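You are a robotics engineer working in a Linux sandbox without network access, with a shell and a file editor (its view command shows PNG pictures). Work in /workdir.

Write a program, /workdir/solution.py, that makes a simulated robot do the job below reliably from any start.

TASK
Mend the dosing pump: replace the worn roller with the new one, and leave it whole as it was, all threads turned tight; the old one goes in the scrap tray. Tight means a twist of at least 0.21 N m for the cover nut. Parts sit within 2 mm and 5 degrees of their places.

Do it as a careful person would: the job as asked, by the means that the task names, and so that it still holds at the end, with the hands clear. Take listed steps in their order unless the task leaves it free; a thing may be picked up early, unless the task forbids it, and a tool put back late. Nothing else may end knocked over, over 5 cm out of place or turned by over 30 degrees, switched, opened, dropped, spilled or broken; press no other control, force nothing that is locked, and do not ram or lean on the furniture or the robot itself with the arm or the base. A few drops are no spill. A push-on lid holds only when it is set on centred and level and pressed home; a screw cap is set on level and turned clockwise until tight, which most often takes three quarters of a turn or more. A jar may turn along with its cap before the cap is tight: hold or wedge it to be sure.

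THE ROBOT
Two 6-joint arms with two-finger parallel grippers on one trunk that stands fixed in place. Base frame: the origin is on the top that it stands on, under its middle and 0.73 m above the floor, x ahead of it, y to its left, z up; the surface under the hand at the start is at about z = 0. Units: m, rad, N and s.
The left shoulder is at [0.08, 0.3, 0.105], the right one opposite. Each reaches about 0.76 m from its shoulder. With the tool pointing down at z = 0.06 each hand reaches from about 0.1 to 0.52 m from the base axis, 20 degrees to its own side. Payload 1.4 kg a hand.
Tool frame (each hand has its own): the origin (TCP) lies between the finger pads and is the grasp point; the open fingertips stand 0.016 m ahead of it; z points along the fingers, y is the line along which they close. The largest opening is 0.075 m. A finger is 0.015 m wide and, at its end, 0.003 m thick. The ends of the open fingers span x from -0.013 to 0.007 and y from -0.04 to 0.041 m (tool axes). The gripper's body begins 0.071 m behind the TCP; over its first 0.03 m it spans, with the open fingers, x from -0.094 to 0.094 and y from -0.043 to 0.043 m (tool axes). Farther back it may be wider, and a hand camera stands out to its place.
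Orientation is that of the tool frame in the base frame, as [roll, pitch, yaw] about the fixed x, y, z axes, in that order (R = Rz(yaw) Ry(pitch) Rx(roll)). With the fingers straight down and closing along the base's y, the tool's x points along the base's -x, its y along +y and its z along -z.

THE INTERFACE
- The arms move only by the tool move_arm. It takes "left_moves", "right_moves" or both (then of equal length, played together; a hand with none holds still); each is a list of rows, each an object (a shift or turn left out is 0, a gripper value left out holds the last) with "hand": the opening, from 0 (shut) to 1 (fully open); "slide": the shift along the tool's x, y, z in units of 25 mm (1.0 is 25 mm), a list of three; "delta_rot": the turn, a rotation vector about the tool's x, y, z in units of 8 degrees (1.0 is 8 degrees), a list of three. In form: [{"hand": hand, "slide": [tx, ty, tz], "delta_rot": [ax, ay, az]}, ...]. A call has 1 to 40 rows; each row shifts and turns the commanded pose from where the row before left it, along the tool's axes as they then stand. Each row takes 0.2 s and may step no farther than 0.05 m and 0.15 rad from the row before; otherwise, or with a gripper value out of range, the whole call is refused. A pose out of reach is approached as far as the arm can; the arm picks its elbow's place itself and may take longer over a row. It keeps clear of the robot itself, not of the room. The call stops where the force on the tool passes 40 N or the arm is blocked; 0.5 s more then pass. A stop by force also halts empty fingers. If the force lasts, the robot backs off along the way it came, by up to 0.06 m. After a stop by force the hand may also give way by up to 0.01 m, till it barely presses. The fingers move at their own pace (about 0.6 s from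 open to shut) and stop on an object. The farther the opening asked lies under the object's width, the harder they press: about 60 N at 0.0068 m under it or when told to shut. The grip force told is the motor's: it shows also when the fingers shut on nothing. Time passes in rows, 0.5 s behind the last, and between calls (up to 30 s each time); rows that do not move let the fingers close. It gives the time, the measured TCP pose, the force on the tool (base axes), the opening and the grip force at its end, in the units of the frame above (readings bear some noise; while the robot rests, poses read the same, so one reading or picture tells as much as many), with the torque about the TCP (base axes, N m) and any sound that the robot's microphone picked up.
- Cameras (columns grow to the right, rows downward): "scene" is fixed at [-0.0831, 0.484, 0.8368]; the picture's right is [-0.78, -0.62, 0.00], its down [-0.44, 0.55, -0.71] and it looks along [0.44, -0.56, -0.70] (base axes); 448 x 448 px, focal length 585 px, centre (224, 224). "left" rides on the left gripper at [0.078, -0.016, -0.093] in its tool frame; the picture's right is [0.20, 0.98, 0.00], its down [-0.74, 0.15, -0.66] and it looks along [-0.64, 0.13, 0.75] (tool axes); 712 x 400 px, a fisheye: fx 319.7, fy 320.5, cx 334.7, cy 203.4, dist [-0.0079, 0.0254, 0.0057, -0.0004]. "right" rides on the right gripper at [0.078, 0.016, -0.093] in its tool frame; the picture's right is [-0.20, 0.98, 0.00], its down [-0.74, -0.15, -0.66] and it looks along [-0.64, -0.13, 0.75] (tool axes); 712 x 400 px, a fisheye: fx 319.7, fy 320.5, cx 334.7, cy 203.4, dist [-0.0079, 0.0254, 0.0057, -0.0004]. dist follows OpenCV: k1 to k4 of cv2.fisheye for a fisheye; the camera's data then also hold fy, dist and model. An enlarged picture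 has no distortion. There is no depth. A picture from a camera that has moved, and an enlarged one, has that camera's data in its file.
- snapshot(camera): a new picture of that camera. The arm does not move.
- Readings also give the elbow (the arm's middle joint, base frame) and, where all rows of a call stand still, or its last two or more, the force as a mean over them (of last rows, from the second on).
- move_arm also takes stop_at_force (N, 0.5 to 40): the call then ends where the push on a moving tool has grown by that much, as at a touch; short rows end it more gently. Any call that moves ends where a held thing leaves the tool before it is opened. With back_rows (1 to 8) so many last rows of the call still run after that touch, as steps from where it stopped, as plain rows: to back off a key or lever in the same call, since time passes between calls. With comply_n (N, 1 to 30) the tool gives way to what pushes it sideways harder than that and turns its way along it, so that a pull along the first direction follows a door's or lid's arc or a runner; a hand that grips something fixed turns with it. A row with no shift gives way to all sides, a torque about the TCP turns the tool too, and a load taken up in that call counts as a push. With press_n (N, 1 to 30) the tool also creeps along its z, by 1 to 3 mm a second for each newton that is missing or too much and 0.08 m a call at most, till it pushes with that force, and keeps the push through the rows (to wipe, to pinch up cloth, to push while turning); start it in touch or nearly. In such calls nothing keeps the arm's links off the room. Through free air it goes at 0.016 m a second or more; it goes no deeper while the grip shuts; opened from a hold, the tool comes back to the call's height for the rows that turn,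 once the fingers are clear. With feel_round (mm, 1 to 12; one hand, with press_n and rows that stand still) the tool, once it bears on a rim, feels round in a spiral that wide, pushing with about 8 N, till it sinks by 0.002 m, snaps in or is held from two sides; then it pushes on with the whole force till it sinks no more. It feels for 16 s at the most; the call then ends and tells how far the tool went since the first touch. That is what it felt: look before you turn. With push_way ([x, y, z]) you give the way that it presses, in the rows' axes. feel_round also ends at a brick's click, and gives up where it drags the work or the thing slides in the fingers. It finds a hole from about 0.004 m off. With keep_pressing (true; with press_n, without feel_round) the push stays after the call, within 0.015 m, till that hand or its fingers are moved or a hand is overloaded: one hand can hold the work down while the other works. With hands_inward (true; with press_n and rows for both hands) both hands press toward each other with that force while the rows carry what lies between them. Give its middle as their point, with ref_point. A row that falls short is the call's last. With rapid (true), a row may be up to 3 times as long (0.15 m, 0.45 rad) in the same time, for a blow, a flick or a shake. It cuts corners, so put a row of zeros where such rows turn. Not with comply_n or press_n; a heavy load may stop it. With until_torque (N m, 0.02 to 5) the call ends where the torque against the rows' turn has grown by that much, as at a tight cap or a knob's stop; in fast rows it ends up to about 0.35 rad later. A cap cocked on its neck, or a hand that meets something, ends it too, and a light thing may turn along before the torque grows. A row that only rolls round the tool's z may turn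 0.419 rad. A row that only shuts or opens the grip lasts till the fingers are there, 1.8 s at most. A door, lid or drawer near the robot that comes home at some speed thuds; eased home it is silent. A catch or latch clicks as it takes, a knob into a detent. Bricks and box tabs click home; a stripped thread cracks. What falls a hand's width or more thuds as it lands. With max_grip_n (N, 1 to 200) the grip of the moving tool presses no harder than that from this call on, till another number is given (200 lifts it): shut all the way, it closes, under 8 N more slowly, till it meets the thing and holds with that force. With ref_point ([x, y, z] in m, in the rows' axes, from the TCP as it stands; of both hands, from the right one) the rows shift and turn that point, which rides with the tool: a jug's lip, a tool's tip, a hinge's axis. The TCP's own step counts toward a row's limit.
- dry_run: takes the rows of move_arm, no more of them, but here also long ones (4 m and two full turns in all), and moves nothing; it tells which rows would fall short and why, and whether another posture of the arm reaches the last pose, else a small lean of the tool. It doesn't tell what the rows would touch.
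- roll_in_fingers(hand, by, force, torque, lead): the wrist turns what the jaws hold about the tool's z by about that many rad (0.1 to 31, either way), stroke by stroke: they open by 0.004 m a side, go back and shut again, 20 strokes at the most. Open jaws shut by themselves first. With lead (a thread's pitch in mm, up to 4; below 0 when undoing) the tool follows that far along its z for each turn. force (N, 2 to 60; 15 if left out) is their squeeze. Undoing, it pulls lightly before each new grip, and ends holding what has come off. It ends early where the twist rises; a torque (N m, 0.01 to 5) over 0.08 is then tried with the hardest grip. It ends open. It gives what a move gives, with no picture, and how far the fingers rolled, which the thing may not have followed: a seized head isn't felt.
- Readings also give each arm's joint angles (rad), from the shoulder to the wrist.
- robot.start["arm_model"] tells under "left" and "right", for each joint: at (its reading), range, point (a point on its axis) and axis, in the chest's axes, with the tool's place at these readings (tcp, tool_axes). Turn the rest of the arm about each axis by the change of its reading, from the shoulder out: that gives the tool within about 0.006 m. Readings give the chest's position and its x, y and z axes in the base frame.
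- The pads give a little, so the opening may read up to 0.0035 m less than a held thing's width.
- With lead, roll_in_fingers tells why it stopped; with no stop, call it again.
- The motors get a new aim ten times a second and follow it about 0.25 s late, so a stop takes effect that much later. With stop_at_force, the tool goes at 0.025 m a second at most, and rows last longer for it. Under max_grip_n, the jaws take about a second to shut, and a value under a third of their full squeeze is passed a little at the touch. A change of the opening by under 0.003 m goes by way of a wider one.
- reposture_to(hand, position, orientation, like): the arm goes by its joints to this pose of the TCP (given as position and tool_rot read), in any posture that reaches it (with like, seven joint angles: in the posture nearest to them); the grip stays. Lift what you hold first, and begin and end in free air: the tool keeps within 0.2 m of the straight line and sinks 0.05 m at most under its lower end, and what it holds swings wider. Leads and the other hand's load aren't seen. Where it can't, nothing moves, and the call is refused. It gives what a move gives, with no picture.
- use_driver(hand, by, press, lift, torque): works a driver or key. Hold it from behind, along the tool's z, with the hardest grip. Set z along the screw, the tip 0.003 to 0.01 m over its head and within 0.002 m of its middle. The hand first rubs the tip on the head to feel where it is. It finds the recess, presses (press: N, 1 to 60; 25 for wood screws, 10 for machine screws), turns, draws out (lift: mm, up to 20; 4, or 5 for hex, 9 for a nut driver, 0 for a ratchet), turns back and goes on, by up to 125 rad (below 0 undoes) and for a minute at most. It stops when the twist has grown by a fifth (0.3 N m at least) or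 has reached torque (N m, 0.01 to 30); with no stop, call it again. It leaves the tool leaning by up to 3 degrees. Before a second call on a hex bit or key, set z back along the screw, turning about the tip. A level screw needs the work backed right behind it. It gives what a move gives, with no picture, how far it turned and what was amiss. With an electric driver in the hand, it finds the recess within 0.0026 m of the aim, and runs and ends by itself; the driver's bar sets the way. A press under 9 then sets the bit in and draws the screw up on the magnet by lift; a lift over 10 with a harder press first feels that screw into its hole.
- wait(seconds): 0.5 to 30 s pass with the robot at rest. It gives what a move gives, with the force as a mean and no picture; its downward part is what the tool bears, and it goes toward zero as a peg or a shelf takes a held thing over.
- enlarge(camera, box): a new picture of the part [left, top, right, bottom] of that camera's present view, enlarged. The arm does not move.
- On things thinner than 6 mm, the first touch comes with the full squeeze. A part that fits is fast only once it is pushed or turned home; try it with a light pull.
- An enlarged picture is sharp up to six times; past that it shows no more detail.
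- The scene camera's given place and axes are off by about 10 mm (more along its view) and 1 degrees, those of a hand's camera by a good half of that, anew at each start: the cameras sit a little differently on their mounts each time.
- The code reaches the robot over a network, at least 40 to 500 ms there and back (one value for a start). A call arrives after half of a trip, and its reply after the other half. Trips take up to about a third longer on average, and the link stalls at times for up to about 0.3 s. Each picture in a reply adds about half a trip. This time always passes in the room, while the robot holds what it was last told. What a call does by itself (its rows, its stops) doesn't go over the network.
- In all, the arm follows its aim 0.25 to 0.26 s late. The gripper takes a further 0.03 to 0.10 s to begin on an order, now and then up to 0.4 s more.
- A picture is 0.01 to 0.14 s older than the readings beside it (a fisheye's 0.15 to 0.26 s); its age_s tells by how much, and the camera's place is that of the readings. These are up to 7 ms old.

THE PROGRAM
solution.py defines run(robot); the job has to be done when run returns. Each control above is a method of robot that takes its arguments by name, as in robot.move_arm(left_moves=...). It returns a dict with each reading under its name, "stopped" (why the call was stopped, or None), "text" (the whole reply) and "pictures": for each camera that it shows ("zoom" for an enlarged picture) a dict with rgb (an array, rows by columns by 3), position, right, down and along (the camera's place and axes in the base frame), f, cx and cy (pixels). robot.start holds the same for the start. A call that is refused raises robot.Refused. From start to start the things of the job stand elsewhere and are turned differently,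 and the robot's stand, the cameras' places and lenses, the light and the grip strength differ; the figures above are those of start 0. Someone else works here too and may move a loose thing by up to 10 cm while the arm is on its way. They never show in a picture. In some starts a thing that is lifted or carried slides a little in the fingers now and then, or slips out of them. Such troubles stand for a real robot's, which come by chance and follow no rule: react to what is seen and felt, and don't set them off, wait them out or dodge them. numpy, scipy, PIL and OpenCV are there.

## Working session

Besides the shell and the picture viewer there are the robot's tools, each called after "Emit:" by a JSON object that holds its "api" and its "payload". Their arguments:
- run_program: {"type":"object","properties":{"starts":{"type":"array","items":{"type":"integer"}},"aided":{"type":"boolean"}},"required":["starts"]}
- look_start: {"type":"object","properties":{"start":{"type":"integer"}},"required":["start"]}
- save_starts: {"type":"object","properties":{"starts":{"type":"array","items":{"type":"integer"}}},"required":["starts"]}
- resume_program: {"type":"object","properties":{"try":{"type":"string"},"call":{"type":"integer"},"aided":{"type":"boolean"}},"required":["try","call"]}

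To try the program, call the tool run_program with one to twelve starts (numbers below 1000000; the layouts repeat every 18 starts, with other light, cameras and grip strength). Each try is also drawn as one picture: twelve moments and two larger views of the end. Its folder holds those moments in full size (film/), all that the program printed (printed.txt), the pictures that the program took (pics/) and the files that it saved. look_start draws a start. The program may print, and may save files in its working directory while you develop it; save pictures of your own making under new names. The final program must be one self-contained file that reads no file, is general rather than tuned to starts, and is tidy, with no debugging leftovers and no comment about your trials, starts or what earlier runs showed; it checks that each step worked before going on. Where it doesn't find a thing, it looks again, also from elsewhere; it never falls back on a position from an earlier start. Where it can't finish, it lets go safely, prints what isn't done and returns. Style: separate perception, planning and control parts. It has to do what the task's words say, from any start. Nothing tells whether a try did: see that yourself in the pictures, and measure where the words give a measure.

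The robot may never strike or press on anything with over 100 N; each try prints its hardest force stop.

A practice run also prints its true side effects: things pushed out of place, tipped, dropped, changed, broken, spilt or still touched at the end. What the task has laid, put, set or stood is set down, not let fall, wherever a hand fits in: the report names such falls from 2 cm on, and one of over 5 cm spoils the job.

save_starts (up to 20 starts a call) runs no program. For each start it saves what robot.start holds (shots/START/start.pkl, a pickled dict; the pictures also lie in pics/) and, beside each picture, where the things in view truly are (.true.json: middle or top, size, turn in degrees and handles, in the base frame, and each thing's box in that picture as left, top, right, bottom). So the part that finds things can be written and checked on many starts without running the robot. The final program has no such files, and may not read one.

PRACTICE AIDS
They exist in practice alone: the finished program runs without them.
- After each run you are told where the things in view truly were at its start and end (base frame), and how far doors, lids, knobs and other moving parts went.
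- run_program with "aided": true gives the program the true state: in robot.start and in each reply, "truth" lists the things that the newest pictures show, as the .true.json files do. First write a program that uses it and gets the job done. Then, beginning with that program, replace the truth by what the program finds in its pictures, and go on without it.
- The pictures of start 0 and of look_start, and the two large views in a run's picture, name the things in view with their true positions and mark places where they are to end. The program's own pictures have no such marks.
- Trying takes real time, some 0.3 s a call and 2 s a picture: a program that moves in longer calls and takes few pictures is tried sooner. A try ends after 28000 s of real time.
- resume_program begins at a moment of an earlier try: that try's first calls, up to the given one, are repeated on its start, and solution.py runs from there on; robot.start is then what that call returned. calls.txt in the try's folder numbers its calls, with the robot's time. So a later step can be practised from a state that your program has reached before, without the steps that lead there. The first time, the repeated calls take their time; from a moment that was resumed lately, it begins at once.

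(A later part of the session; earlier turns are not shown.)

```bash
cd /workdir/dev; cat src/45_calib.py src/50_detect.py
```

```text
def camera_pose(picture):
    axes = np.c_[picture["right"], picture["down"], picture["along"]]
    return frame(picture["position"], Rotation.from_matrix(axes).as_matrix())


class Calibration:
    """A Kalman filter for where the hand and its camera truly are, given the joints' readings.

    It learns from pictures of the pump, which stands level and fixes the frame, and of the fingers.
    """

    OFFSET, SAG, PLAY, MOUNT, BASE, LOCAL = (
        slice(0, 6), slice(6, 9), slice(9, 10), slice(10, 16), slice(16, 22), slice(22, 28))
    LOCAL_SIGMA = 0.002

    def __init__(self, chain, mount):
        self.chain, self.given_mount, self.last_way = chain, mount, 0.0
        self.state = np.zeros(28)
        self.state[self.SAG], self.state[self.PLAY] = (0.01, 0.05, 0.0), -0.002
        self.spread = np.diag(np.r_[[0.02] * 3, [0.03] * 3, 0.02, 0.04, 0.04, 0.0015, [0.004] * 3, [0.009] * 3,
                                    0.02, 0.02, 0.002, 1e-4, 1e-4, 0.05, [self.LOCAL_SIGMA] * 6] ** 2)

    @property
    def mount(self):
        return nudged(self.given_mount, self.state[self.MOUNT])

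    @property
    def base(self):
        return nudged(np.eye(4), self.state[self.BASE])

    def joint_terms(self, q):
        """The matrix that turns the state into the joints' errors at this posture."""
        points, axes, tool = self.chain.links(q)
        terms = np.zeros((6, len(self.state)))
        terms[:, self.OFFSET] = terms[:, self.LOCAL] = np.eye(6)
        levers = np.cross(apply(tool, [0, 0, -0.11]) - points[1:4], -Z)
        terms[1:4, self.SAG] = np.diag((levers * axes[1:4]).sum(1) - [0.25, 0.22, 0.0])
        terms[0, self.PLAY] = self.last_way
        return terms

    def tool(self, q):
        return self.base @ self.chain.tool(q + self.joint_terms(q) @ self.state)

    def camera(self, q):
        return self.tool(q) @ self.mount

    def joints_for(self, tool, seed, margin=0.0):
        """The readings at which the hand truly has this pose, or None."""
        true = self.chain.solve(inv(self.base) @ tool, seed, -0.15)
        if true is None:
            return None
        q = true - self.joint_terms(true - self.state[self.OFFSET]) @ self.state
        return q if (q > self.chain.low + margin).all() and (q < self.chain.high - margin).all() else None

    def sensitivity(self, q, point):
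        """How the camera moves, as a nudge about `point`, for each change of the state."""
        terms = self.joint_terms(q)
        jacobian, tool = self.chain.jacobian(q + terms @ self.state)
        tool = self.base @ tool
        matrix = carry_over(tool[:3, 3], point) @ np.kron(np.eye(2), self.base[:3, :3]) @ jacobian @ terms
        matrix[:, self.MOUNT] = carry_over((tool @ self.mount)[:3, 3], point) @ np.kron(np.eye(2), tool[:3, :3])
        matrix[:, self.BASE] = carry_over(self.base[:3, 3], point)
        return matrix

    def view_spread(self, q, point):
        matrix = self.sensitivity(q, point)
        return matrix @ self.spread @ matrix.T

    def moved(self, before, after):
        """The errors that belong to one posture fade as the arm leaves it."""
        change = after - before
        self.last_way = float(np.clip(self.last_way + change[0] / 0.003, -1, 1))
        keep = np.exp(-0.1 * np.abs(change).any() - np.linalg.norm(change) / 0.3)
        fade = np.ones(len(self.state))
        fade[self.LOCAL] = keep
        self.state, self.spread = self.state * fade, self.spread * np.outer(fade, fade)
        self.spread[self.LOCAL, self.LOCAL] += np.eye(6) * (1 - keep ** 2) * self.LOCAL_SIGMA ** 2

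    def update(self, measure):
        """`measure` gives, at the present state, the error, its sensitivity and its information."""
        prior, stiffness = self.state.copy(), np.linalg.inv(self.spread)
        for _ in range(4):
            error, matrix, information = measure()
            total = stiffness + matrix.T @ information @ matrix
            self.state = self.state + np.linalg.solve(
                total, matrix.T @ information @ error + stiffness @ (prior - self.state))
        self.spread = np.linalg.inv(total)
        self.spread = (self.spread + self.spread.T) / 2

    def learn_fixed(self, view, fit, true_pose):
        """Takes in that a body known to be at `true_pose` was seen at the fitted pose."""
        seen = inv(view.pose) @ fit.pose
        self.update(lambda: (difference(true_pose, self.camera(view.joints) @ seen),
                             self.sensitivity(view.joints, true_pose[:3, 3]), fit.information))
        view.pose = self.camera(view.joints)

    def learn_fingers(self, view, fit):
        """Takes in where the fingers, which mark the tool's frame, were seen."""
        seen, axes = inv(view.pose) @ fit.pose, np.kron(np.eye(2), fit.pose[:3, :3])

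        def measure():
            matrix = np.zeros((6, len(self.state)))
            matrix[:, self.MOUNT] = carry_over(self.mount[:3, 3], np.zeros(3))
            return difference(np.eye(4), self.mount @ seen), matrix, axes.T @ fit.information @ axes

        self.update(measure)


GRID_STEP = 0.002
TABLE = np.stack(np.broadcast_arrays(*np.ogrid[0.08:0.52:GRID_STEP, -0.44:0.26:GRID_STEP], 0.0), -1)


def patches(view, kind, floor, bodies=()):
    """Where a patch of the kind's colour and size shows, if the thing stands on this floor; the strongest first."""
    points, size = TABLE + Z * (floor + kind.patch[0]), round(kind.patch[1] / GRID_STEP)
    tone = view.tone(points, kind.tint)
    ground = ndimage.grey_opening(tone, 3 * size + 1)
    response = ndimage.uniform_filter(tone - ground, size + size // 2)
    peaks = (response == ndimage.maximum_filter(response, 2 * size + 1)) & (response > kind.contrast)
    found = points[peaks][np.argsort(-response[peaks])]
    return found[view.shows(found, bodies)]


def best_fit(fits, least=0.55):
    """The best of the fits, if it is good enough."""
    return max((fit for fit in fits if fit and fit.score >= least), key=lambda fit: fit.score, default=None)


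def levelled(pose):
    return level(pose[:3, 3], yaw_of(pose))


class Eyes:
    """Turns the hand camera's pictures into beliefs about the bench and the arm."""

    def __init__(self, arm, bench):
        self.arm, self.bench, self.calibration = arm, bench, arm.calibration

    def look(self, point=None, radius=0.1):
        view = self.arm.picture(point, radius)
        self.place_load(view)
        return view

    def tool_in(self, view):
        return view.pose @ inv(self.calibration.mount)

    def place_load(self, view):
        if self.bench.load:
            self.bench.load.pose = self.tool_in(view) @ self.bench.hold

    def see_fingers(self):
        """Learns how the camera sits on the hand."""
        calibration = self.calibration
        view = self.look(apply(self.arm.tool, [0, 0, -0.005]), 0.055)
        view.riders, fingers = [], Body(finger_solids(self.arm.gap), self.arm.tool)
        matrix = np.kron(np.eye(2), fingers.pose[:3, :3]) @ carry_over(calibration.mount[:3, 3], np.zeros(3))
        spread = matrix @ calibration.spread[calibration.MOUNT, calibration.MOUNT] @ matrix.T
        fit = best_fit([align(view, fingers, spread, solid=False)], 0.7)
        if fit:
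            calibration.learn_fingers(view, fit)
        return bool(fit)

    def find_pump(self, view):
        """Looks for the closed pump under a red nut. The housing tells it from a drawing."""
        bench = self.bench
        head = HEAD + [Body(round_solids(kind), frame(Z * kind.seat)) for kind in (DISC, COVER, NUT)]
        for top in patches(view, NUT, NUT.seat)[:4]:
            ray, foot = unit(top - view.eye), top * [1, 1, 0]
            spread = spread_of(0.004, (2.5, 2.5, 0))
            spread[:3, :3] += np.outer(ray, ray) * 0.018 ** 2
            shift = carry_over(top, foot)
            rough = best_fit([align(view, Body(head, frame(foot)), shift @ spread @ shift.T)], 0.45)
            if rough is None:
                continue
            shift = carry_over(apply(rough.pose, 0.08 * Z), rough.pose[:3, 3])
            spread = shift @ spread_of(0.002, (1.5, 1.5, 6)) @ shift.T
            fit = best_fit(align(view, Body(HOUSING + head, rough.pose @ level((0, 0, 0), yaw)), spread)
                           for yaw in np.radians(np.arange(-75, 91, 15)))
            if fit and fit.count > 150:
                bench.pump = level(fit.pose[:3, 3] * [1, 1, 0], yaw_of(fit.pose))
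                for thing in (bench.disc, bench.cover, bench.nut):
                    bench.seat(thing)
                self.calibration.learn_fixed(view, fit, bench.pump)
                return True
        return False

    def see_pump(self, view, without=None):
        """Corrects the arm's calibration, and the view's pose, by the pump."""
        bench = self.bench
        spread = self.calibration.view_spread(view.joints, bench.pump[:3, 3])
        fit = best_fit([align(view, bench.pump_body(without), spread, bench.loose_bodies())], 0.5)
        if fit is None or fit.count < 60:
            return False
        self.calibration.learn_fixed(view, fit, bench.pump)
        self.place_load(view)
        return True

    def see_rotor(self, view):
        """Finds how the rotor stands, by the ends of its pins in the disc."""
        bench = self.bench
        rotor = PINS + [Body(DISC.solids, frame(Z * DISC.seat))]
        spread = spread_of(0.0005, (0.2, 0.2, 6))
        fit = best_fit(align(view, Body(rotor, bench.pump @ level((0, 0, 0), yaw)), spread, [Body(HEAD, bench.pump)])
                       for yaw in np.radians(np.arange(0, 120, 15)))
        if fit:
            bench.rotor = yaw_of(inv(bench.pump) @ fit.pose)
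            bench.seat(bench.disc, yaw=bench.rotor)
        return bool(fit)

    def see_rollers(self, view):
        """Tells the brown, worn roller from the two sound ones."""
        bench = self.bench
        places = [rot(Z * bench.rotor)[:2, :2] @ at for at in PIN_PLACES]
        tones = []
        for at in places:
            top = apply(bench.pump, Ring(0.006, 0, at).rim(0.006, ROLLER.seat + ROLLER.height)[0])
            top = top[view.shows(top, [Body(HEAD, bench.pump), Body(PINS, bench.pump @ level((0, 0, 0), bench.rotor))])]
            if len(top) < 4:
                return False
            tones.append(np.median(view.tone(top, BROWN)))
        *sound, worn = np.argsort(tones)
        if tones[worn] - tones[sound[-1]] < WORN_ROLLER.contrast:
            return False
        bench.sound_rollers = [Body(ROLLER.solids, frame((*places[k], ROLLER.seat))) for k in sound]
        bench.seat(bench.worn, places[worn])
        bench.roller.seat = bench.worn.seat
        return True

    def fit_thing(self, view, thing, pose, shift, turn, lift=0.0005):
        spread = self.calibration.view_spread(view.joints, pose[:3, 3]) + spread_of((shift, shift, lift), (0.3, 0.3, turn))
        fit = align(view, Body(thing.kind.solids, pose), spread, self.bench.bodies(thing))
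        return fit if fit and fit.count >= 20 else None

    def find(self, view, thing):
        """Looks for a thing anywhere on the table in this view."""
        kind, bench = thing.kind, self.bench
        yaws = np.arange(0, kind.period or 0.1, np.pi / 9)
        for patch in patches(view, kind, 0.0, bench.bodies(thing))[:4]:
            fit = best_fit(self.fit_thing(view, thing, level(patch * [1, 1, 0], yaw), 0.3 * kind.patch[1], 7 * bool(kind.period))
                           for yaw in yaws)
            if fit:
                thing.pose, thing.seated = levelled(fit.pose), False
                return True
        return False

    def see_again(self, thing):
        """Measures a thing from close by, where it is believed to stand; forgets it if it has gone."""
        kind = thing.kind
        if thing.seated:
            return self.see_seated(thing) is not None
        view = self.look(apply(thing.pose, Z * kind.patch[0]), 0.045 + kind.patch[1])
        fit = best_fit([self.fit_thing(view, thing, thing.pose, 0.003, 4 * bool(kind.period))])
        if fit:
            thing.pose = levelled(fit.pose)
        else:
            thing.forget()
        return bool(fit)

    def see_seated(self, thing):
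        """How far a part on its post stands above its seat, or None if it is not seen there."""
        view = self.look(apply(self.bench.pump, 0.075 * Z), 0.075)
        if not self.see_pump(view, thing):
            return None
        fit = best_fit([self.fit_thing(view, thing, thing.pose, 0.0005, 1.5 * bool(thing.kind.period), 0.003)], 0.45)
        return fit and fit.pose[2, 3] - thing.seat[2, 3]

    def see_load(self, view):
        """Measures how the fingers hold their load: they centre it, but it can slide and swing between them."""
        bench, tool = self.bench, self.tool_in(view)
        load = bench.load
        shift = carry_over(apply(tool, PAD), load.pose[:3, 3])
        spread = shift @ spread_of((0.003, 0.0004, 0.003), (0.8, 4, 0.8), tool[:3, :3]) @ shift.T
        spread += spread_of(0, (0, 0, 4 * bool(load.kind.period)), load.pose[:3, :3])
        fit = best_fit([align(view, load.body, spread, bench.bodies(load))], 0.45)
        if fit:
            load.pose, bench.hold = fit.pose, inv(tool) @ fit.pose
        return bool(fit)
```

```bash
cd /workdir/dev; cat src/60_plan.py src/70_arm.py
```

```text
# ======================================================================================
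# Planning
# ======================================================================================

FINGER_SLACK = 0.005


def hand_axes(heading, pitch):
    """The fingers point down and, by the pitch, along the heading; the camera is behind them."""
    return rot(Z * heading) @ rot(-Y * pitch) @ np.diag([-1.0, 1, -1])


def grasp_pose(kind, foot, heading, pitch):
    """The tool's pose for gripping a thing that stands at `foot`."""
    axes = hand_axes(heading, pitch)
    tips = (np.array([(FINGER_NEAR, 0, FINGER_TIP), (FINGER_FAR, 0, FINGER_TIP)]) - PAD) @ axes[2]
    return frame(foot + Z * (kind.grip - tips.min()) - axes @ PAD, axes)


def placing_pose(hold, foot, heading):
    """The tool's pose that makes its load stand upright at `foot`."""
    up = hold[:3, 2]
    side = unit(Y - up * up[1])
    axes = rot(Z * heading) @ np.array([np.cross(side, up), side, up])
    return frame(foot - axes @ hold[:3, 3], axes)


def surface_points(kind):
    return np.vstack([solid.rim(solid.radius, height)[0] for solid in round_solids(kind)
                      for height in np.linspace(solid.bottom, solid.top, 4)])


class Planner:
    """Chooses poses and routes that the arm reaches and that keep the hand and its load off the things."""

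    MARGIN = 0.012

    def __init__(self, arm, bench):
        self.arm, self.bench, self.calibration = arm, bench, arm.calibration

    @property
    def shoulder(self):
        return apply(self.calibration.base, self.arm.chain.points[0]) * [1, 1, 0]

    def azimuth(self, point):
        away = point - self.shoulder
        return np.arctan2(away[1], away[0])

    def joints(self, tool):
        seed, azimuth = self.arm.chain.home.copy(), self.azimuth(tool[:3, 3])
        seed[[0, 5]] = azimuth, wrap(azimuth - yaw_of(tool))
        return self.calibration.joints_for(tool, seed, 0.02)

    def cloud(self, opening):
        """Points on the hand and its load, in the tool's frame."""
        load = self.bench.load
        return np.vstack([hand_points(opening)] + ([apply(self.bench.hold, surface_points(load.kind))] if load else []))

    @staticmethod
    def room(tools, cloud, bodies):
        """For each pose of the tool, the least distance from the cloud to the bodies."""
        points = np.array([apply(tool, cloud) for tool in tools])
        low, distance = points[..., 2] < 0.16, np.ones(points.shape[:2])
        if bodies:
            distance[low] = Body(bodies).distance(points[low])
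        return distance.min(1)

    def above(self, tool, height, cloud):
        """Joint angles that lift the cloud's lowest point to this height, leaning the hand outward if need be."""
        across = rot(Z * self.azimuth(tool[:3, 3])) @ -Y
        for lean in np.radians([0, 10, 20, 30]):
            pose = frame(tool[:3, 3], rot(across * lean) @ tool[:3, :3])
            joints = self.joints(raised(pose, max(0.0, height - apply(pose, cloud)[:, 2].min())))
            if joints is not None:
                return joints
        return None

    def between(self, stops):
        """Joint angles, one for each row, from stop to stop."""
        path = []
        for here, there in zip(stops, stops[1:]):
            length = np.linalg.norm(self.arm.chain.tool(there)[:3, 3] - self.arm.chain.tool(here)[:3, 3])
            count = int(max(length / 0.025, np.abs(there - here).max() / 0.11)) + 1
            if count > 1 or length > 0.002 or there is stops[-1]:
                path += [*np.linspace(here, there, count + 1)[1:], there]
        return path

    def route(self, goal, opening):
        """The lowest way to the goal that keeps clear of the things, or None."""
        start, end = self.arm.tool, self.joints(goal)
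        if end is None:
            return None
        cloud, bodies = self.cloud(max(opening, self.arm.gap)), self.bench.bodies(self.bench.load)
        ends = self.room([start, goal], cloud, bodies)
        for height in [0.0] * bool(apart(start, goal) < 0.03) + [0.045, 0.075, 0.105, 0.14, 0.165]:
            stops = [self.above(start, height, cloud), self.above(goal, height, cloud)]
            if any(stop is None for stop in stops):
                continue
            path = self.between([self.arm.q, *stops, end])
            tools = [self.calibration.tool(q) for q in path]
            gone = np.array([[np.linalg.norm((tool - pose)[:3, 3]) for pose in (start, goal)] for tool in tools])
            need = np.minimum((ends - 0.003 + 0.1 * gone).min(1), self.MARGIN)
            if (self.room(tools, cloud, bodies) >= need).all():
                return path
        return None

    def choose(self, options, opening, hover=0.0, target=None):
        """The cheapest of the (cost, pose) options, counting a tight fit as a cost, and the way to `hover` above it."""
        options = [(cost, pose) for cost, pose in options if self.joints(pose) is not None]
        cloud, bodies = hand_points(opening), self.bench.bodies(target)
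        rooms = [self.room([raised(pose, hover * k) for k in (0, 0.3, 0.6, 1)], cloud, bodies).min() for _, pose in options]
        costs = [cost + 1000 * max(0.0, 0.008 - room) for (cost, _), room in zip(options, rooms)]
        for k in np.argsort(costs):
            pose = options[k][1]
            if rooms[k] < 0.001 or apply(pose, cloud)[:, 2].min() < 0.001:
                continue
            path = self.route(raised(pose, hover), opening)
            if path and self.arm.reaches(path + [self.joints(raised(pose, -0.005 * bool(hover)))]):
                return pose, path
        return None, None

    def headings(self, point, best=None, period=0.0):
        """Headings for the hand at a point, with their costs. With a period, only those that repeat the best one."""
        azimuth = self.azimuth(point)
        best = azimuth if best is None else best
        turns = wrap(np.arange(0, 2 * np.pi - 1e-6, period or np.pi / 12))
        return [(3 * abs(turn) + 2 * abs(wrap(best + turn - azimuth)), best + turn) for turn in turns
                if abs(wrap(best + turn - azimuth)) < 2.0]

    def grasp(self, thing, heading=None):
        """A pose for gripping the thing, the height from which to come down on it, and the way there."""
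        kind, foot = thing.kind, thing.pose[:3, 3]
        top = max(kind.post if thing.seated else 0.0, foot[2] + kind.height)
        hover = max(top + 0.008 - foot[2] - kind.grip, 0.0 if thing.seated else 0.035)
        if kind.period:
            # In line with a hole, the fingers stand between the pins that come up through the disc.
            azimuth = self.azimuth(foot)
            headings = self.headings(foot, azimuth + wrap(yaw_of(thing.pose) - azimuth, np.pi / 3), np.pi / 3)
        else:
            headings = self.headings(foot) if heading is None else [(0, heading)]
        options = [(cost + 2 * rank, grasp_pose(kind, foot, heading, np.radians(pitch)))
                   for rank, pitch in enumerate(kind.pitches) for cost, heading in headings]
        return (hover, *self.choose(options, kind.width + 2 * FINGER_SLACK, hover, thing))

    def placing(self, places, hover, headings):
        """A pose that stands the load at one of the (cost, foot) places, and the way to `hover` above it."""
        load = self.bench.load
        options = [(cost + extra, placing_pose(self.bench.hold, foot, heading))
                   for cost, foot in places for extra, heading in headings(foot)]
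        return self.choose(options, load.kind.width + 2 * FINGER_SLACK, hover, load)

    def heading_for(self, yaw):
        """The heading at which the load has this turn."""
        return yaw - yaw_of(placing_pose(self.bench.hold, np.zeros(3), 0.0) @ self.bench.hold)

    def parking_places(self, clutter):
        """Clear places for the load on the table, handy for the arm and away from the other things."""
        kind, points = self.bench.load.kind, TABLE[::5, ::5].reshape(-1, 3)
        reach = np.linalg.norm(points - self.shoulder, axis=1)
        bodies = Body(self.bench.bodies(self.bench.load))
        gap = np.min([bodies.distance(points + Z * height) for height in (0.002, 0.015)], axis=0) - kind.radius
        clear = clutter[::5, ::5].ravel() - kind.radius
        costs = (20 * np.linalg.norm(points - self.bench.pump[:3, 3], axis=1) + 150 * np.maximum(0.06 - gap, 0)
                 + 150 * np.maximum(0.04 - clear, 0) + 150 * np.maximum(np.abs(reach - 0.3) - 0.05, 0))
        costs[(gap < 0.015) | (clear < 0.008)] = np.inf
        places = []
        for k in np.argsort(costs):
            if len(places) == 5 or costs[k] == np.inf:
                break
            if all(np.linalg.norm(points[k] - other) > 0.035 for _, other in places):
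                places.append((costs[k], points[k]))
        return places

    def tray_places(self):
        """Places on the tray's floor, the middle first."""
        return [(0.8 * (abs(x) + abs(y)), apply(self.bench.tray.pose, (0.015 * x, 0.025 * y, TRAY_FLOOR)))
                for x in (-1, 0, 1) for y in (-1, 0, 1)]

    def pump_views(self):
        """Poses that show the pump from different sides."""
        middle = self.bench.pump[:3, 3]
        for turn, pitch, back, height in ((0, 20, 0.1, 0.18), (-55, 20, 0.08, 0.17), (35, 18, 0.08, 0.17), (0, 15, 0.04, 0.16)):
            heading = self.azimuth(middle) + np.radians(turn)
            yield frame(middle + Z * height - back * rot(Z * heading) @ X, hand_axes(heading, np.radians(pitch)))

    def overlooks(self, points, interest):
        """Poses high over the table, each with the cost of not seeing the points of interest from there."""
        options, bodies = [], self.bench.bodies(self.bench.load)
        for reach, azimuth, spin in product((0.2, 0.28, 0.36), np.radians([-10, 15, 40, 65]), np.radians([-70, 0, 70])):
            pose = frame(self.shoulder + rot(Z * azimuth) @ (reach, 0, 0.185),
                         hand_axes(azimuth, np.radians(18)) @ rot(-Z * spin))
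            seen = self.arm.camera_at(pose).shows(points, bodies)
            options.append((-100 * interest[seen].sum() / interest.sum(), pose))
        return options


# ======================================================================================
# Control
# ======================================================================================


class Arm:
    """Moves one arm by true poses of its tool, allowing for the joints' friction, and takes its pictures."""

    FRICTION_LAG = np.array([0.004, 0.009, 0.011, 0.009, 0.006, 0.007])
    FULL_OPENING = 0.075

    def __init__(self, robot, side):
        self.robot, self.side = robot, side
        self.chain = Chain(robot.start, side)
        self.lens = robot.start["pictures"][side]
        self.q, self.opening, self.calibration = self.chain.home, self.FULL_OPENING, None
        self.read(robot.start)
        self.calibration = Calibration(self.chain, inv(self.reading) @ camera_pose(self.lens))
        self.forget_command()

    def read(self, reply):
        side, before = self.side, self.q
        self.stopped = reply.get("stopped") or ("out of reach" if "out of reach" in reply["text"] else None)
        self.reading = frame(reply[side + "_position"], Rotation.from_euler("xyz", reply[side + "_tool_rot"]).as_matrix())
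        joints = np.array(reply[side + "_joint angles"])[Chain.USED]
        solved = self.chain.solve(self.reading, joints, -0.15)
        self.q = joints if solved is None else (joints + solved) / 2
        self.gap, self.torque = reply[side + "_finger_gap"], np.array(reply[side + "_wrist_torque"])
        if self.calibration:
            self.calibration.moved(before, self.q)

    def forget_command(self):
        """After a stop, the command lies where the arm is."""
        self.command, self.aim = self.reading, self.q.copy()
        self.way, self.trim = np.zeros(6), np.zeros(6)

    @property
    def tool(self):
        return self.calibration.tool(self.q)

    def rows(self, aims, longest=(0.045, 0.14)):
        """The rows that take the command through these joint angles."""
        rows, command = [], self.command
        for aim in aims:
            step = difference(self.chain.tool(aim), command)
            pieces = int(max(np.linalg.norm(step[:3]) / longest[0], np.linalg.norm(step[3:]) / longest[1])) + 1
            for _ in range(pieces):
                axes = command[:3, :3].T
                rows.append({"hand": self.opening / self.FULL_OPENING,
                             "slide": (axes @ step[:3] / pieces / 0.025).tolist(),
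                             "delta_rot": (axes @ step[3:] / pieces / np.radians(8)).tolist()})
                command = nudged(command, step / pieces)
        return rows

    def reaches(self, path):
        """Asks the robot whether the path keeps clear of its own body."""
        if any(q is None for q in path):
            return False
        rows = self.rows(path[::-(len(path) // 30 + 1)][::-1], (1.0, 1.0))
        return "short" not in self.robot.dry_run(**{self.side + "_moves": rows})["text"]

    def send(self, aims, **options):
        """Commands these joint angles in turn; tells whether the arm got through them unstopped."""
        rows = self.rows(aims)
        self.command, self.aim = self.chain.tool(aims[-1]), aims[-1]
        for first in range(0, len(rows), 40):
            self.read(self.robot.move_arm(**{self.side + "_moves": rows[first:first + 40]}, **options))
            if self.stopped:
                self.forget_command()
                return False
        return True

    def move(self, path, free=True, **options):
        """Goes along joint angles, leading each joint by its friction. In free air it learns what is left over."""
        aims, before = [], self.q
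        for q in path:
            self.way = np.clip(self.way + (q - before) / 0.002, -1, 1)
            aims.append(np.clip(q + self.trim + self.way * self.FRICTION_LAG, self.chain.low + 0.002, self.chain.high - 0.002))
            before = q
        done = self.send(aims + aims[-1:], **options)
        if done and free:
            self.trim = self.trim + 0.4 * np.clip(path[-1] - self.q, -0.03, 0.03)
        return done

    def follow(self, poses, stride=0.02, free=True, **options):
        """Goes along straight lines through the poses; `stride` is the way for one row."""
        path, q, last = [], self.q, self.tool
        for pose in poses:
            step = difference(pose, last)
            count = int(max(np.linalg.norm(step[:3]) / stride, np.linalg.norm(step[3:]) / 0.135)) + 1
            for k in range(1, count + 1):
                q = self.calibration.joints_for(nudged(last, step * k / count), q, 0.005)
                if q is None:
                    self.stopped = "out of reach"
                    return False
                path.append(q)
            last = pose
        return self.move(path, free, **options)

    def settle(self, pose, point=PAD, within=0.001, tries=5):
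        """Works the tool onto a pose nearby, till the given point of it is there."""
        for _ in range(tries):
            miss = apply(pose, point) - apply(self.tool, point)
            if np.linalg.norm(miss * [1, 1, 0.5]) < within or not self.follow([pose]):
                return

    def set_opening(self, opening, **options):
        self.opening = opening
        return self.send([self.aim] * 2, **options)

    def camera_at(self, tool):
        """The middle of the camera's view from a pose of the tool."""
        mount, half = self.calibration.mount, np.full(2, len(self.lens["rgb"]) / 2)
        return Camera(tool @ mount, self.lens["f"], half, 2 * half, [Body(finger_solids(self.gap), inv(mount))])

    def picture(self, point=None, radius=0.1):
        """An enlarged picture round a point, or of the middle of the camera's view."""
        camera = self.camera_at(self.tool)
        rows, columns = np.shape(self.lens["rgb"])[:2]
        middle, half = np.array([self.lens["cx"], rows / 2]), rows / 2
        if point is not None:
            local = apply(inv(camera.pose), point)
            off_axis = np.arctan2(np.hypot(*local[:2]), local[2])
            middle = [self.lens["cx"], self.lens["cy"]] + self.lens["f"] * off_axis * unit(local[:2])
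            half = np.clip(self.lens["f"] * np.arctan2(radius, np.linalg.norm(local)), 55, rows / 2)
        middle = np.clip(middle, half, np.array([columns, rows]) - half)
        box = [int(round(v)) for v in (*(middle - half), *(middle + half))]
        zoom = self.robot.enlarge(camera=self.side, box=box)["pictures"]["zoom"]
        return View(zoom, camera.pose, self.q, camera.riders)
```

```bash
cd /workdir/dev; cat devtools.py exp4.py lib.py build.py rec.py mont.py
```

```text
# ---------------------------------------------------------------- development only
import pickle, sys, os
np.set_printoptions(precision=4, suppress=True, linewidth=200)
def load_calls(path):
    out = []
    with open(path, 'rb') as f:
        while True:
            try: name, kw, r = pickle.load(f)
            except EOFError: return out
            out.append((name, kw, r))
def decoded(r):
    r = dict(r)
    r['pictures'] = {c: {**p, 'rgb': cv2.imdecode(p['rgb'], cv2.IMREAD_UNCHANGED)} for c, p in r.get('pictures', {}).items()}
    return r
class Recorder:
    """records calls; with replay=(run dir, n) the first n calls come from that run's record"""
    def __init__(s, robot, replay=None):
        s.robot, s.Refused, s.calls = robot, robot.Refused if robot else RuntimeError, []
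        s.old = load_calls('/workdir/runs/%s/calls.pkl' % replay[0])[:replay[1] + 1] if replay else []
        s.start = decoded(s.old[0][2]) if s.old else robot.start
        s.file = open('calls.pkl', 'wb'); s.keep('start', {}, s.start); s.last = s.start
    def keep(s, name, kw, r):
        r = dict(r)
        r['pictures'] = {c: {**p, 'rgb': cv2.imencode('.png', np.asarray(p['rgb']))[1]} for c, p in r.get('pictures', {}).items()}
        pickle.dump((name, kw, r), s.file); s.file.flush()
    def __getattr__(s, name):
        def call(**kw):
            n = len(s.calls) + 1
            if n < len(s.old):
                assert s.old[n][0] == name, ('replay differs', n, s.old[n][0], name)
                r = decoded(s.old[n][2])
            elif s.robot is None: raise SystemExit('end of record')
            else: r = getattr(s.robot, name)(**kw)
            s.keep(name, kw, r); s.calls.append(name); s.last = r; return r
        return call
LOG = None
def log(*a):
    global LOG
    if LOG is None: LOG = open('log.txt', 'w')
    print(*a, file=LOG, flush=True)
def mm(v): return (np.asarray(v) * 1e3).round(1)
def dg(v): return np.degrees(v).round(1)
COUNT = [0]
def overlay(view, bodies, tag, others=(), solid=True):
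    im = np.ascontiguousarray(view.rgb).copy()
    for b, col in zip(bodies, [(0, 255, 0), (255, 0, 255), (0, 255, 255), (255, 255, 0)] * 3):
        for p in outline(view, b, others, solid)[1]: cv2.circle(im, (int(p[0] * 16), int(p[1] * 16)), 16, col, -1, cv2.LINE_AA, 4)
    COUNT[0] += 1; os.makedirs('ov', exist_ok=True)
    cv2.imwrite(f'ov/{COUNT[0]:03d}_{tag}.jpg', im[..., ::-1], [cv2.IMWRITE_JPEG_QUALITY, 88])
def truth(r, name): return [t for t in r.get('truth', []) if t['name'] == name]
def tr(r, name): return [(mm(t['centre']), t.get('yaw'), t.get('tilt')) for t in truth(r, name)]
def run(robot):
    robot = Recorder(robot); a = Arm(robot, 'right'); cal = a.calibration; b = Bench(); e = Eyes(a, b); p = Planner(a, b)
    for goal in ([.25, -.35, .02], [.3, -.2, .1], [.1, -.02, .03], [.7, 0, .1]):
        T = frame(goal, hand_axes(0, .35)); st = difference(T, a.command); R = a.command[:3, :3].T
        r = robot.dry_run(right_moves=[{'slide': (R @ st[:3] / .025).tolist(), 'delta_rot': (R @ st[3:] / np.radians(8)).tolist()}])
        log(goal, r)
    a.follow([frame(a.tool[:3, 3] + [-.13, 0, .02], hand_axes(0, .25))]); log('fingers', e.see_fingers())
    pts = TABLE[::8, ::8].reshape(-1, 3); w = np.exp(-np.linalg.norm(pts - [.3, -.1, 0], axis=1) / .1)
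    o = sorted(p.overlooks(pts + Z * .06, w), key=lambda c: c[0]); log([(round(c), mm(T[:3, 3]), dg(yaw_of(T))) for c, T in o[:5]])
    a.move(p.route(o[0][1], .075)); v = e.look(); overlay(v, [], 'over'); ok = e.find_pump(v); log('pump', ok, b.pump, tr(robot.start, 'cover nut'))
    if not ok: return
    for T in p.pump_views():
        a.move(p.route(T, .075)); v = e.look(); log(e.see_pump(v)); overlay(v, [b.pump_body()], 'cal')
        for t in (b.roller, b.tray):
            log(t.kind.name, e.find(v, t), t.pose is not None and mm(apply(inv(cal.base), t.pose[:3, 3])))
    log(mm(cal.state[16:19]), dg(cal.state[19:22]), tr(robot.start, 'roller'), tr(robot.start, 'scrap tray'))
import glob, os
os.makedirs('/tmp/w', exist_ok=True)
for _p in sorted(glob.glob('/workdir/dev/src/*.py')) + ['/workdir/dev/devtools.py']:
    exec(compile(open(_p).read(), _p, 'exec'))
import sys,glob
parts=sorted(glob.glob('/workdir/dev/src/*.py'))
extra=sys.argv[1:]
src=''.join(open(p).read() for p in parts)
for e in extra: src+='\n'+open(e).read()
open('/workdir/solution.py','w').write(src)
compile(src,'s','exec')
import pickle, cv2, numpy as np, sys
def load_calls(run):
    out = []
    with open('/workdir/runs/%s/calls.pkl' % run, 'rb') as f:
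        while True:
            try: out.append(pickle.load(f))
            except EOFError: return out
def extra(r): return [l for l in r['text'].split('\n') if not l.startswith(('left_', 'right_', 't:', 'chest', 'right joints'))]
if __name__ == '__main__':
    C = load_calls(sys.argv[1])
    for i in range(int(sys.argv[2]), min(len(C), int(sys.argv[3]) + 1)):
        n, kw, r = C[i]
        print(i, n, {k: (len(v) if k.endswith('moves') else v) for k, v in kw.items()}, r.get('t'), r.get('right_position'), r.get('right_tool_rot'), 'F', r.get('right_wrist_force'), r.get('right_wrist_torque'), r.get('right_finger_gap'), extra(r) if n != 'enlarge' else '')
import sys,numpy as np
from PIL import Image,ImageDraw
def mont(files,out,cols=2,w=None):
    ims=[Image.open(f).convert('RGB') if isinstance(f,str) else Image.fromarray(f) for f in files]
    if w: ims=[i.resize((w,int(i.height*w/i.width)),Image.LANCZOS) for i in ims]
    W=max(i.width for i in ims);rows=[ims[i:i+cols] for i in range(0,len(ims),cols)]
    H=[max(i.height for i in r) for r in rows]
    o=Image.new('RGB',(W*min(cols,len(ims)),sum(H)));y=0;k=0
    for r,h in zip(rows,H):
        for j,i in enumerate(r):
            o.paste(i,(j*W,y))
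            if isinstance(files[k],str): ImageDraw.Draw(o).text((j*W+3,y+3),files[k].split('/')[-1],fill=(255,255,0))
            k+=1
        y+=h
    o.save(out)
if __name__=='__main__':
    mont(sys.argv[3:],'/workdir/dev/a.png',int(sys.argv[1]),int(sys.argv[2]) or None)
```

```bash
cd /workdir; ls runs/011_start1 runs/011_start1/* ; cat runs/011_start1/log.txt | cut -c1-600; cat runs/011_start20/log.txt | cut -c1-400; cat dev/exp3.py; ls shots shots/0 shots/0/*
```

```text
runs/011_start1/calls.pkl
runs/011_start1/calls.txt
runs/011_start1/film.png
runs/011_start1/log.txt
runs/011_start1/printed.txt
runs/011_start1/solution.py

runs/011_start1:
calls.pkl
calls.txt
film
film.png
log.txt
ov
pics
printed.txt
solution.py

runs/011_start1/film:
00_0s.png
01_0s.png
02_0s.png
03_10s.png
04_10s.png
05_10s.png
06_10s.png
07_10s.png
08_10s.png
09_10s.png
10_10s.png
11_10s.png

runs/011_start1/ov:
001_over.jpg

runs/011_start1/pics:
000_left.json
000_left.png
000_right.json
000_right.png
000_scene.json
000_scene.png
006_zoom.json
006_zoom.png
009_zoom.json
009_zoom.png
[0.25, -0.35, 0.02] {'stopped': None, 'text': "right hand would fall short: row 1 (row 1: the arm would meet the robot's body; short by 0.006 m and 0.017 rad; no clear posture reaches the last pose from here; it does with the tool turned by [-0.175, 0.192, -0.07] rad about the base axes)", 'right hand would fall short': "row 1 (row 1: the arm would meet the robot's body; short by 0.006 m and 0.017 rad; no clear posture reaches the last pose from here; it does with the tool turned by [-0.175, 0.192, -0.07] rad about the base axes)", 'truth': [{'name': 'roller', 'centre': [0.421, -0.074, 0.012],
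[0.3, -0.2, 0.1] {'stopped': None, 'text': 'every row is in reach', 'every row is in reach': '', 'truth': [{'name': 'roller', 'centre': [0.421, -0.074, 0.012], 'size': [0.016, 0.016, 0.024], 'yaw': -43.0, 'tilt': 0, 'foot_top_z': [0.0, 0.024]}, {'name': 'roller', 'centre': [0.345, -0.077, 0.061], 'size': [0.016, 0.016, 0.024], 'yaw': -90.0, 'tilt': 0, 'foot_top_z': [0.049, 0.073]}, {'name': 'roller', 'centre': [0.345, -0.043, 0.061], 'size': [0.016, 0.016, 0.024], 'yaw': -90.0, 'tilt': 0, 'foot_top_z': [0.049, 0.073]}, {'name': 'rotor disc', 'centre': [0.335, -0.06, 0.082], 'size': [0.055, 0.0
[0.1, -0.02, 0.03] {'stopped': None, 'text': "right hand would fall short: row 1 (row 1: the arm would meet the robot's body; short by 0.044 m and 0.035 rad; no clear posture reaches the last pose from here; it does with the tool turned by [-0.489, 0.0, -0.175] rad about the base axes)", 'right hand would fall short': "row 1 (row 1: the arm would meet the robot's body; short by 0.044 m and 0.035 rad; no clear posture reaches the last pose from here; it does with the tool turned by [-0.489, 0.0, -0.175] rad about the base axes)", 'truth': [{'name': 'roller', 'centre': [0.421, -0.074, 0.012], 's
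[0.7, 0, 0.1] {'stopped': None, 'text': 'right hand would fall short: row 1 (row 1: joint 4 at its end (1 is at the shoulder); short by 0.319 m and 0.297 rad; no clear posture reaches the last pose from here)', 'right hand would fall short': 'row 1 (row 1: joint 4 at its end (1 is at the shoulder); short by 0.319 m and 0.297 rad; no clear posture reaches the last pose from here)', 'truth': [{'name': 'roller', 'centre': [0.421, -0.074, 0.012], 'size': [0.016, 0.016, 0.024], 'yaw': -43.0, 'tilt': 0, 'foot_top_z': [0.0, 0.024]}, {'name': 'roller', 'centre': [0.345, -0.077, 0.061], 'size': [0.016,
fingers True
[(-68, array([ 253.1, -248.2,  185. ]), np.float64(84.1)), (-66, array([ 144.4, -118.7,  185. ]), np.float64(-4.1)), (-65, array([ 213.1, -171.4,  185. ]), np.float64(40.0)), (-63, array([ 213.1, -171.4,  185. ]), np.float64(109.1)), (-56, array([178.2, -46.2, 185. ]), np.float64(-4.1))]
pump False None [(array([335., -60., 117.]), -90.0, 0)]
[0.25, -0.35, 0.02] {'stopped': None, 'text': "right hand would fall short: row 1 (row 1: the arm would meet the robot's body; short by 0.006 m and 0.017 rad; no clear posture reaches the last pose from here; it does with the tool turned by [-0.175, 0.192, -0.07] rad about the base axes)", 'right hand would fall short': "row 1 (row 1: the arm would meet the robot's body; short by 0.006 m and 0.017
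[0.3, -0.2, 0.1] {'stopped': None, 'text': 'every row is in reach', 'every row is in reach': '', 'truth': [{'name': 'roller', 'centre': [0.333, -0.248, 0.012], 'size': [0.016, 0.016, 0.024], 'yaw': 76.0, 'tilt': 0, 'foot_top_z': [0.0, 0.024]}, {'name': 'roller', 'centre': [0.295, -0.127, 0.061], 'size': [0.016, 0.016, 0.024], 'yaw': -90.0, 'tilt': 0, 'foot_top_z': [0.049, 0.073]}, {'name': 'roller
[0.1, -0.02, 0.03] {'stopped': None, 'text': "right hand would fall short: row 1 (row 1: the arm would meet the robot's body; short by 0.044 m and 0.035 rad; no clear posture reaches the last pose from here; it does with the tool turned by [-0.489, 0.0, -0.175] rad about the base axes)", 'right hand would fall short': "row 1 (row 1: the arm would meet the robot's body; short by 0.044 m and 0.035 r
[0.7, 0, 0.1] {'stopped': None, 'text': 'right hand would fall short: row 1 (row 1: joint 4 at its end (1 is at the shoulder); short by 0.306 m and 0.262 rad; no clear posture reaches the last pose from here)', 'right hand would fall short': 'row 1 (row 1: joint 4 at its end (1 is at the shoulder); short by 0.306 m and 0.262 rad; no clear posture reaches the last pose from here)', 'truth': [{'name
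fingers True
[(-66, array([ 253.2, -248.2,  185. ]), np.float64(84.1)), (-65, array([ 144.5, -118.7,  185. ]), np.float64(-4.1)), (-63, array([ 213.2, -171.4,  185. ]), np.float64(40.0)), (-60, array([ 213.2, -171.4,  185. ]), np.float64(109.1)), (-55, array([178.3, -46.2, 185. ]), np.float64(-4.1))]
pump True [[ 0.9981 -0.0621  0.      0.2754]
 [ 0.0621  0.9981  0.     -0.1048]
 [ 0.      0.      1.     -0.    ]
 [ 0.      0.      0.      1.    ]] [(array([ 285., -110.,  117.]), -90.0, 0)]
True
new roller True [250.7 214.1   2.2]
scrap tray True [273.9  80.9  -0.1]
True
new roller False [255.7 216.4   2.1]
scrap tray False [278.2  83.1  -0.3]
True
new roller True [312.1  54.2  -0.2]
scrap tray True [291.1  77.5  -0.4]
True
new roller True [301.4 204.1   0.3]
scrap tray True [282.6  82.7  -0.4]
[-15.1  -8.3   0.4] [-0.  -0.   2.3] [(array([ 333., -248.,   12.]), 76.0, 0), (array([ 295., -127.,   61.]), -90.0, 0), (array([295., -93.,  61.]), -90.0, 0)] [(array([286.,  81.,  14.]), -124.0, 0)]
def hand_axes(heading, pitch):
    return rot(Z * heading) @ rot(-Y * pitch) @ np.diag([-1.0, 1, -1])
def grasp(p, kind, heading, pitch):
    return frame(np.array(p) + Z * kind.grip, hand_axes(np.radians(heading), np.radians(pitch)))
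def up(T, h): return nudged(T, np.r_[0, 0, h, 0, 0, 0])
def st(a, tag, goal=None):
    d = difference(a.tool, goal) if goal is not None else np.zeros(6)
    log(tag, 'n', len(a.robot.calls), 'tcp', mm(a.tool[:3, 3]), 'err', mm(d[:3]), dg(d[3:]), 'F', a.force, 'T', a.torque, 'gap', a.gap, a.squeeze, a.stopped or '', [l for l in a.reply['text'].split('\n') if not l.startswith(('left_', 'right_', 't:', 'chest', 'right joints'))])
def run(robot):
    robot = Recorder(robot, ('009_start9', 248)); a = Arm(robot, 'right'); cal = a.calibration
    c = np.array(truth(robot.start, 'cover nut')[0]['centre']); c[2] = 0; P = frame(c)
    az = np.degrees(np.arctan2(c[1] + 0.3, c[0] - 0.06))
    inside = [DISC, COVER, NUT]
    def pump():
        s = HOUSING + [TRACK]
        for k in inside: s += [Drum(d.radius, d.bottom + k.seat, d.top + k.seat, d.bore, clear=d.clear) for d in k.solids]
        return Body(s, P)
    def see(tag, others=()):
        v = a.look(); f = align(v, pump(), cal.view_spread(a.q, c), others); d = difference(f.pose, P)
        log(' see', tag, round(f.score, 2), f.count, mm(d[:3]), dg(d[3:])); overlay(v, [pump().moved(f.pose)], tag, others)
        if f.score > 0.45: cal.learn_fixed(a.q, v, f, P)
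    def go(*T, **kw):
        ok = a.follow(T, **kw); st(a, 'go %s' % ok, T[-1])
    go(frame([0.27, -0.29, 0.14], hand_axes(0, 0.25)))
    v = a.look(apply(a.tool, [0, 0, -0.005]), 0.055); v.cover = []
    S = np.kron(np.eye(2), a.tool[:3, :3]); K = S @ carry_over(cal.mount[:3, 3], np.zeros(3))
    f = align(v, a.fingers, K @ cal.spread[cal.MOUNT, cal.MOUNT] @ K.T, solid=False); overlay(v, [a.fingers.moved(f.pose)], 'fingers', solid=False)
    cal.learn_fingers(v, f); log('fingers', f.score, mm(cal.state[10:13]), dg(cal.state[13:16]))
    go(frame([0.25, -0.25, 0.2], hand_axes(0.3, 0.35)))
    for h, p, back, z in ((az, 20, .1, .18), (az - 55, 20, .08, .17), (az + 35, 18, .08, .17), (az, 10, .05, .155)):
        R = hand_axes(np.radians(h), np.radians(p)); go(frame(c + [0, 0, z] - back * rot(Z * np.radians(h)) @ X, R)); see('cal')
    log(dg(cal.state[:6]), cal.state[6:10], mm(cal.state[10:13]), dg(cal.state[13:16]), mm(cal.state[16:19]))
    for h in range(-70, 151, 20):
        log(h, [z for z in (.127, .135, .14, .145, .15, .16) if cal.joints_for(frame(c + [0, 0, z], hand_axes(np.radians(h), 0)), a.q, .01) is not None])
    h = az - 45
    G = grasp(c + Z * NUT.seat, NUT, h, 0); a.opening = 0.05
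    go(up(grasp(c + Z * NUT.seat, NUT, h, 10), .03), up(G, 0.012)); see('pre')
    go(G, stride=.005); log(mm(a.settle(G))); see('at'); log(mm(a.settle(G))); st(a, 'settled', G)
    a.set_opening(0); st(a, 'grip', G); see('gripped')
    log('J range', a.chain.low, a.chain.high, a.q)
    z = G[2, 3]
    def at(h, z): return frame(np.r_[c[:2], z], hand_axes(np.radians(h), 0))
    def arc(h0, h1, z0, z1): return [at(h0 + (h1 - h0) * k, z0 + (z1 - z0) * k) for k in np.linspace(0, 1, 2 + int(abs(h1 - h0) / 7))[1:]]
    def nut(tag):
        overlay(a.look(c + Z * .115, .04), [], tag); log('   nut', tr(robot.last, 'cover nut'), tr(robot.last, 'pump cover'))
    for k in range(4):
        a.follow(arc(h + 5 * k, h + 5 * k + 5, z, z), free=False); st(a, 'turn', at(h + 5 * k + 5, z)); nut('t')
    h0, h1 = h + 20, h + 100
    for i in range(30):
        a.follow(arc(h0, h1, z, z + .0003), free=False); st(a, 'turn', at(h1, z)); nut('t')
        a.follow([at(h1, z + .004)], free=False); st(a, 'pull', at(h1, z)); nut('t')
        if a.tool[2, 3] > z + .003 and i > 0: break
        a.follow([at(h1, z)], free=False)
        a.set_opening(.038); h0 = h - 20
        a.follow(arc(h1, h0, z, z)); a.settle(at(h0, z), within=.001); st(a, 'back', at(h0, z)); a.set_opening(0); st(a, 'grip', at(h0, z))
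    go(at(h1, z + .015)); nut('off')
    SH = []
    def shot(tag, p=None, r=.06):
        v = a.look(p, r); overlay(v, [], tag); SH.append((tag, len(robot.calls), v.pose, a.tool, a.gap, a.q)); pickle.dump(SH, open('shots.pkl', 'wb'))
    PAD = np.array([0.001, 0, 0.009])
    def hold(p, zc, h, pit):
        R = hand_axes(np.radians(h), np.radians(pit)); return frame(np.r_[p[:2], zc] - R @ PAD, R)
    def azi(p): return np.degrees(np.arctan2(p[1] + 0.3, p[0] - 0.06))
    def views(tag, zc, r):
        for h, p, back, z in ((az, 20, .06, .17), (az - 60, 12, .04, .16), (az + 60, 12, .04, .16), (az, 20, -.01, .17), (az + 100, 10, .02, .16)):
            R = hand_axes(np.radians(h), np.radians(p)); go(frame(c + [0, 0, z] - back * rot(Z * np.radians(h)) @ X, R)); shot(tag + 'wide'); shot(tag, c + Z * zc, r)
    shot('nut_held', apply(a.tool, PAD), .03)
    park = {'nut': np.array([.22, -.22, 0]), 'cover': np.array([.33, -.28, 0]), 'disc': np.array([.25, -.35, 0])}
    def put(name, zc, h, pit, high, opening):
        T = hold(park[name], zc, h, pit); go(up(T, high - T[2, 3])); go(up(T, .02)); shot(name + '_above', park[name] + Z * .02)
        a.follow([up(T, -.003)], stride=.004, free=False); st(a, 'down', T); a.set_opening(opening); st(a, 'open', T); go(up(T, .05)); shot(name + '_parked', park[name] + Z * .02)
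        log(tr(robot.last, 'cover nut'), tr(robot.last, 'pump cover'), tr(robot.last, 'rotor disc')); go(up(hold(park[name], zc, h, 20), .19 - zc))
    def take(name, p, zc, h, pit, lift, opening):
        T = hold(p, zc, h, pit); a.opening = opening; go(up(T, .17 - T[2, 3])); go(up(T, .02)); shot(name + '_pre', np.r_[p[:2], zc]); go(T, stride=.005); a.settle(T); shot(name + '_at', np.r_[p[:2], zc], .04)
        a.set_opening(0); st(a, 'grip', T); shot(name + '_grip', np.r_[p[:2], zc], .05)
        a.follow([up(T, .01)], stride=.003, free=False); st(a, 'lift', up(T, .01))
        a.follow([up(T, lift)], stride=.006, free=False); st(a, 'lift', up(T, lift)); shot(name + '_lifted', apply(a.tool, PAD) - Z * .02, .07)
        log(tr(robot.last, 'cover nut'), tr(robot.last, 'pump cover'), tr(robot.last, 'rotor disc'), tr(robot.last, 'worn roller'))
    go(frame([.28, -.15, .148], hand_axes(np.radians(h1), 0)))
    put('nut', .012, 30, 0, .14, .05)
    take('cover', c, .1055, az, 20, .085, .05); put('cover', .0605, 10, 20, .2, .05)
    views('disc', .08, .05)
    take('disc', c, .0885, az, 20, .056, .04); put('disc', .0155, -10, 20, .16, .04)
    views('rollers', .075, .05)
shots/0/start.pkl

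shots:
0
1
10
11
12
13
14
15
16
17
2
3
4
5
6
7
8
9

shots/0:
pics
start.pkl

shots/0/pics:
000_left.json
000_left.png
000_left.true.json
000_right.json
000_right.png
000_right.true.json
000_scene.json
000_scene.png
000_scene.true.json
```

```bash
cd /workdir; cat dev/exp2.py; python3 dev/mont.py 3 520 runs/011_start1/ov/* runs/011_start20/ov/*
```

```text
def hand_axes(heading, pitch):
    return rot(Z * heading) @ rot(-Y * pitch) @ np.diag([-1.0, 1, -1])
def grasp(p, kind, heading, pitch):
    return frame(np.array(p) + Z * kind.grip, hand_axes(np.radians(heading), np.radians(pitch)))
def up(T, h): return nudged(T, np.r_[0, 0, h, 0, 0, 0])
def st(a, tag, goal=None):
    d = difference(a.tool, goal) if goal is not None else np.zeros(6)
    log(tag, 'n', len(a.robot.calls), 'tcp', mm(a.tool[:3, 3]), 'err', mm(d[:3]), dg(d[3:]), 'F', a.force, 'T', a.torque, 'gap', a.gap, a.squeeze, a.stopped or '', [l for l in a.reply['text'].split('\n') if not l.startswith(('left_', 'right_', 't:', 'chest', 'right joints'))])
def run(robot):
    robot = Recorder(robot, ('008_start9', 102)); a = Arm(robot, 'right'); cal = a.calibration
    c = np.array(truth(robot.start, 'cover nut')[0]['centre']); c[2] = 0; P = frame(c)
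    az = np.degrees(np.arctan2(c[1] + 0.3, c[0] - 0.06))
    inside = [DISC, COVER, NUT]
    def pump():
        s = HOUSING + [TRACK]
        for k in inside: s += [Drum(d.radius, d.bottom + k.seat, d.top + k.seat, d.bore, clear=d.clear) for d in k.solids]
        return Body(s, P)
    def see(tag, others=()):
        v = a.look(); f = align(v, pump(), cal.view_spread(a.q, c), others); d = difference(f.pose, P)
        log(' see', tag, round(f.score, 2), f.count, mm(d[:3]), dg(d[3:])); overlay(v, [pump().moved(f.pose)], tag, others)
        if f.score > 0.45: cal.learn_fixed(a.q, v, f, P)
    def go(*T, **kw):
        ok = a.follow(T, **kw); st(a, 'go %s' % ok, T[-1])
    go(frame([0.27, -0.29, 0.14], hand_axes(0, 0.25)))
    v = a.look(apply(a.tool, [0, 0, -0.005]), 0.055); v.cover = []
    S = np.kron(np.eye(2), a.tool[:3, :3]); K = S @ carry_over(cal.mount[:3, 3], np.zeros(3))
    f = align(v, a.fingers, K @ cal.spread[cal.MOUNT, cal.MOUNT] @ K.T, solid=False); overlay(v, [a.fingers.moved(f.pose)], 'fingers', solid=False)
    cal.learn_fingers(v, f); log('fingers', f.score, mm(cal.state[10:13]), dg(cal.state[13:16]))
    go(frame([0.25, -0.25, 0.2], hand_axes(0.3, 0.35)))
    for h, p, back, z in ((az, 20, .1, .18), (az - 55, 20, .08, .17), (az + 35, 18, .08, .17), (az, 10, .05, .155)):
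        R = hand_axes(np.radians(h), np.radians(p)); go(frame(c + [0, 0, z] - back * rot(Z * np.radians(h)) @ X, R)); see('cal')
    log(dg(cal.state[:6]), cal.state[6:10], mm(cal.state[10:13]), dg(cal.state[13:16]), mm(cal.state[16:19]))
    for h in range(-70, 151, 20):
        log(h, [z for z in (.127, .135, .14, .145, .15, .16) if cal.joints_for(frame(c + [0, 0, z], hand_axes(np.radians(h), 0)), a.q, .01) is not None])
    h = az - 45
    G = grasp(c + Z * NUT.seat, NUT, h, 0); a.opening = 0.05
    go(up(grasp(c + Z * NUT.seat, NUT, h, 10), .03), up(G, 0.012)); see('pre')
    go(G, stride=.005); log(mm(a.settle(G))); see('at'); log(mm(a.settle(G))); st(a, 'settled', G)
    a.set_opening(0); st(a, 'grip', G); see('gripped')
    log('J range', a.chain.low, a.chain.high, a.q)
    z = G[2, 3]
    def at(h, z): return frame(np.r_[c[:2], z], hand_axes(np.radians(h), 0))
    def arc(h0, h1, z0, z1): return [at(h0 + (h1 - h0) * k, z0 + (z1 - z0) * k) for k in np.linspace(0, 1, 2 + int(abs(h1 - h0) / 7))[1:]]
    def nut(tag):
        overlay(a.look(c + Z * .115, .04), [], tag); log('   nut', tr(robot.last, 'cover nut'), tr(robot.last, 'pump cover'))
    for k in range(4):
        a.follow(arc(h + 5 * k, h + 5 * k + 5, z, z), free=False); st(a, 'turn', at(h + 5 * k + 5, z)); nut('t')
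    h0, h1 = h + 20, h + 100
    for i in range(30):
        a.follow(arc(h0, h1, z, z + .0003), free=False); st(a, 'turn', at(h1, z)); nut('t')
        a.follow([at(h1, z + .004)], free=False); st(a, 'pull', at(h1, z)); nut('t')
        if a.tool[2, 3] > z + .003 and i > 0: break
        a.follow([at(h1, z)], free=False)
        a.set_opening(.038); h0 = h - 20
        a.follow(arc(h1, h0, z, z)); a.settle(at(h0, z), within=.001); st(a, 'back', at(h0, z)); a.set_opening(0); st(a, 'grip', at(h0, z))
    go(at(h1, z + .015)); nut('off')
```

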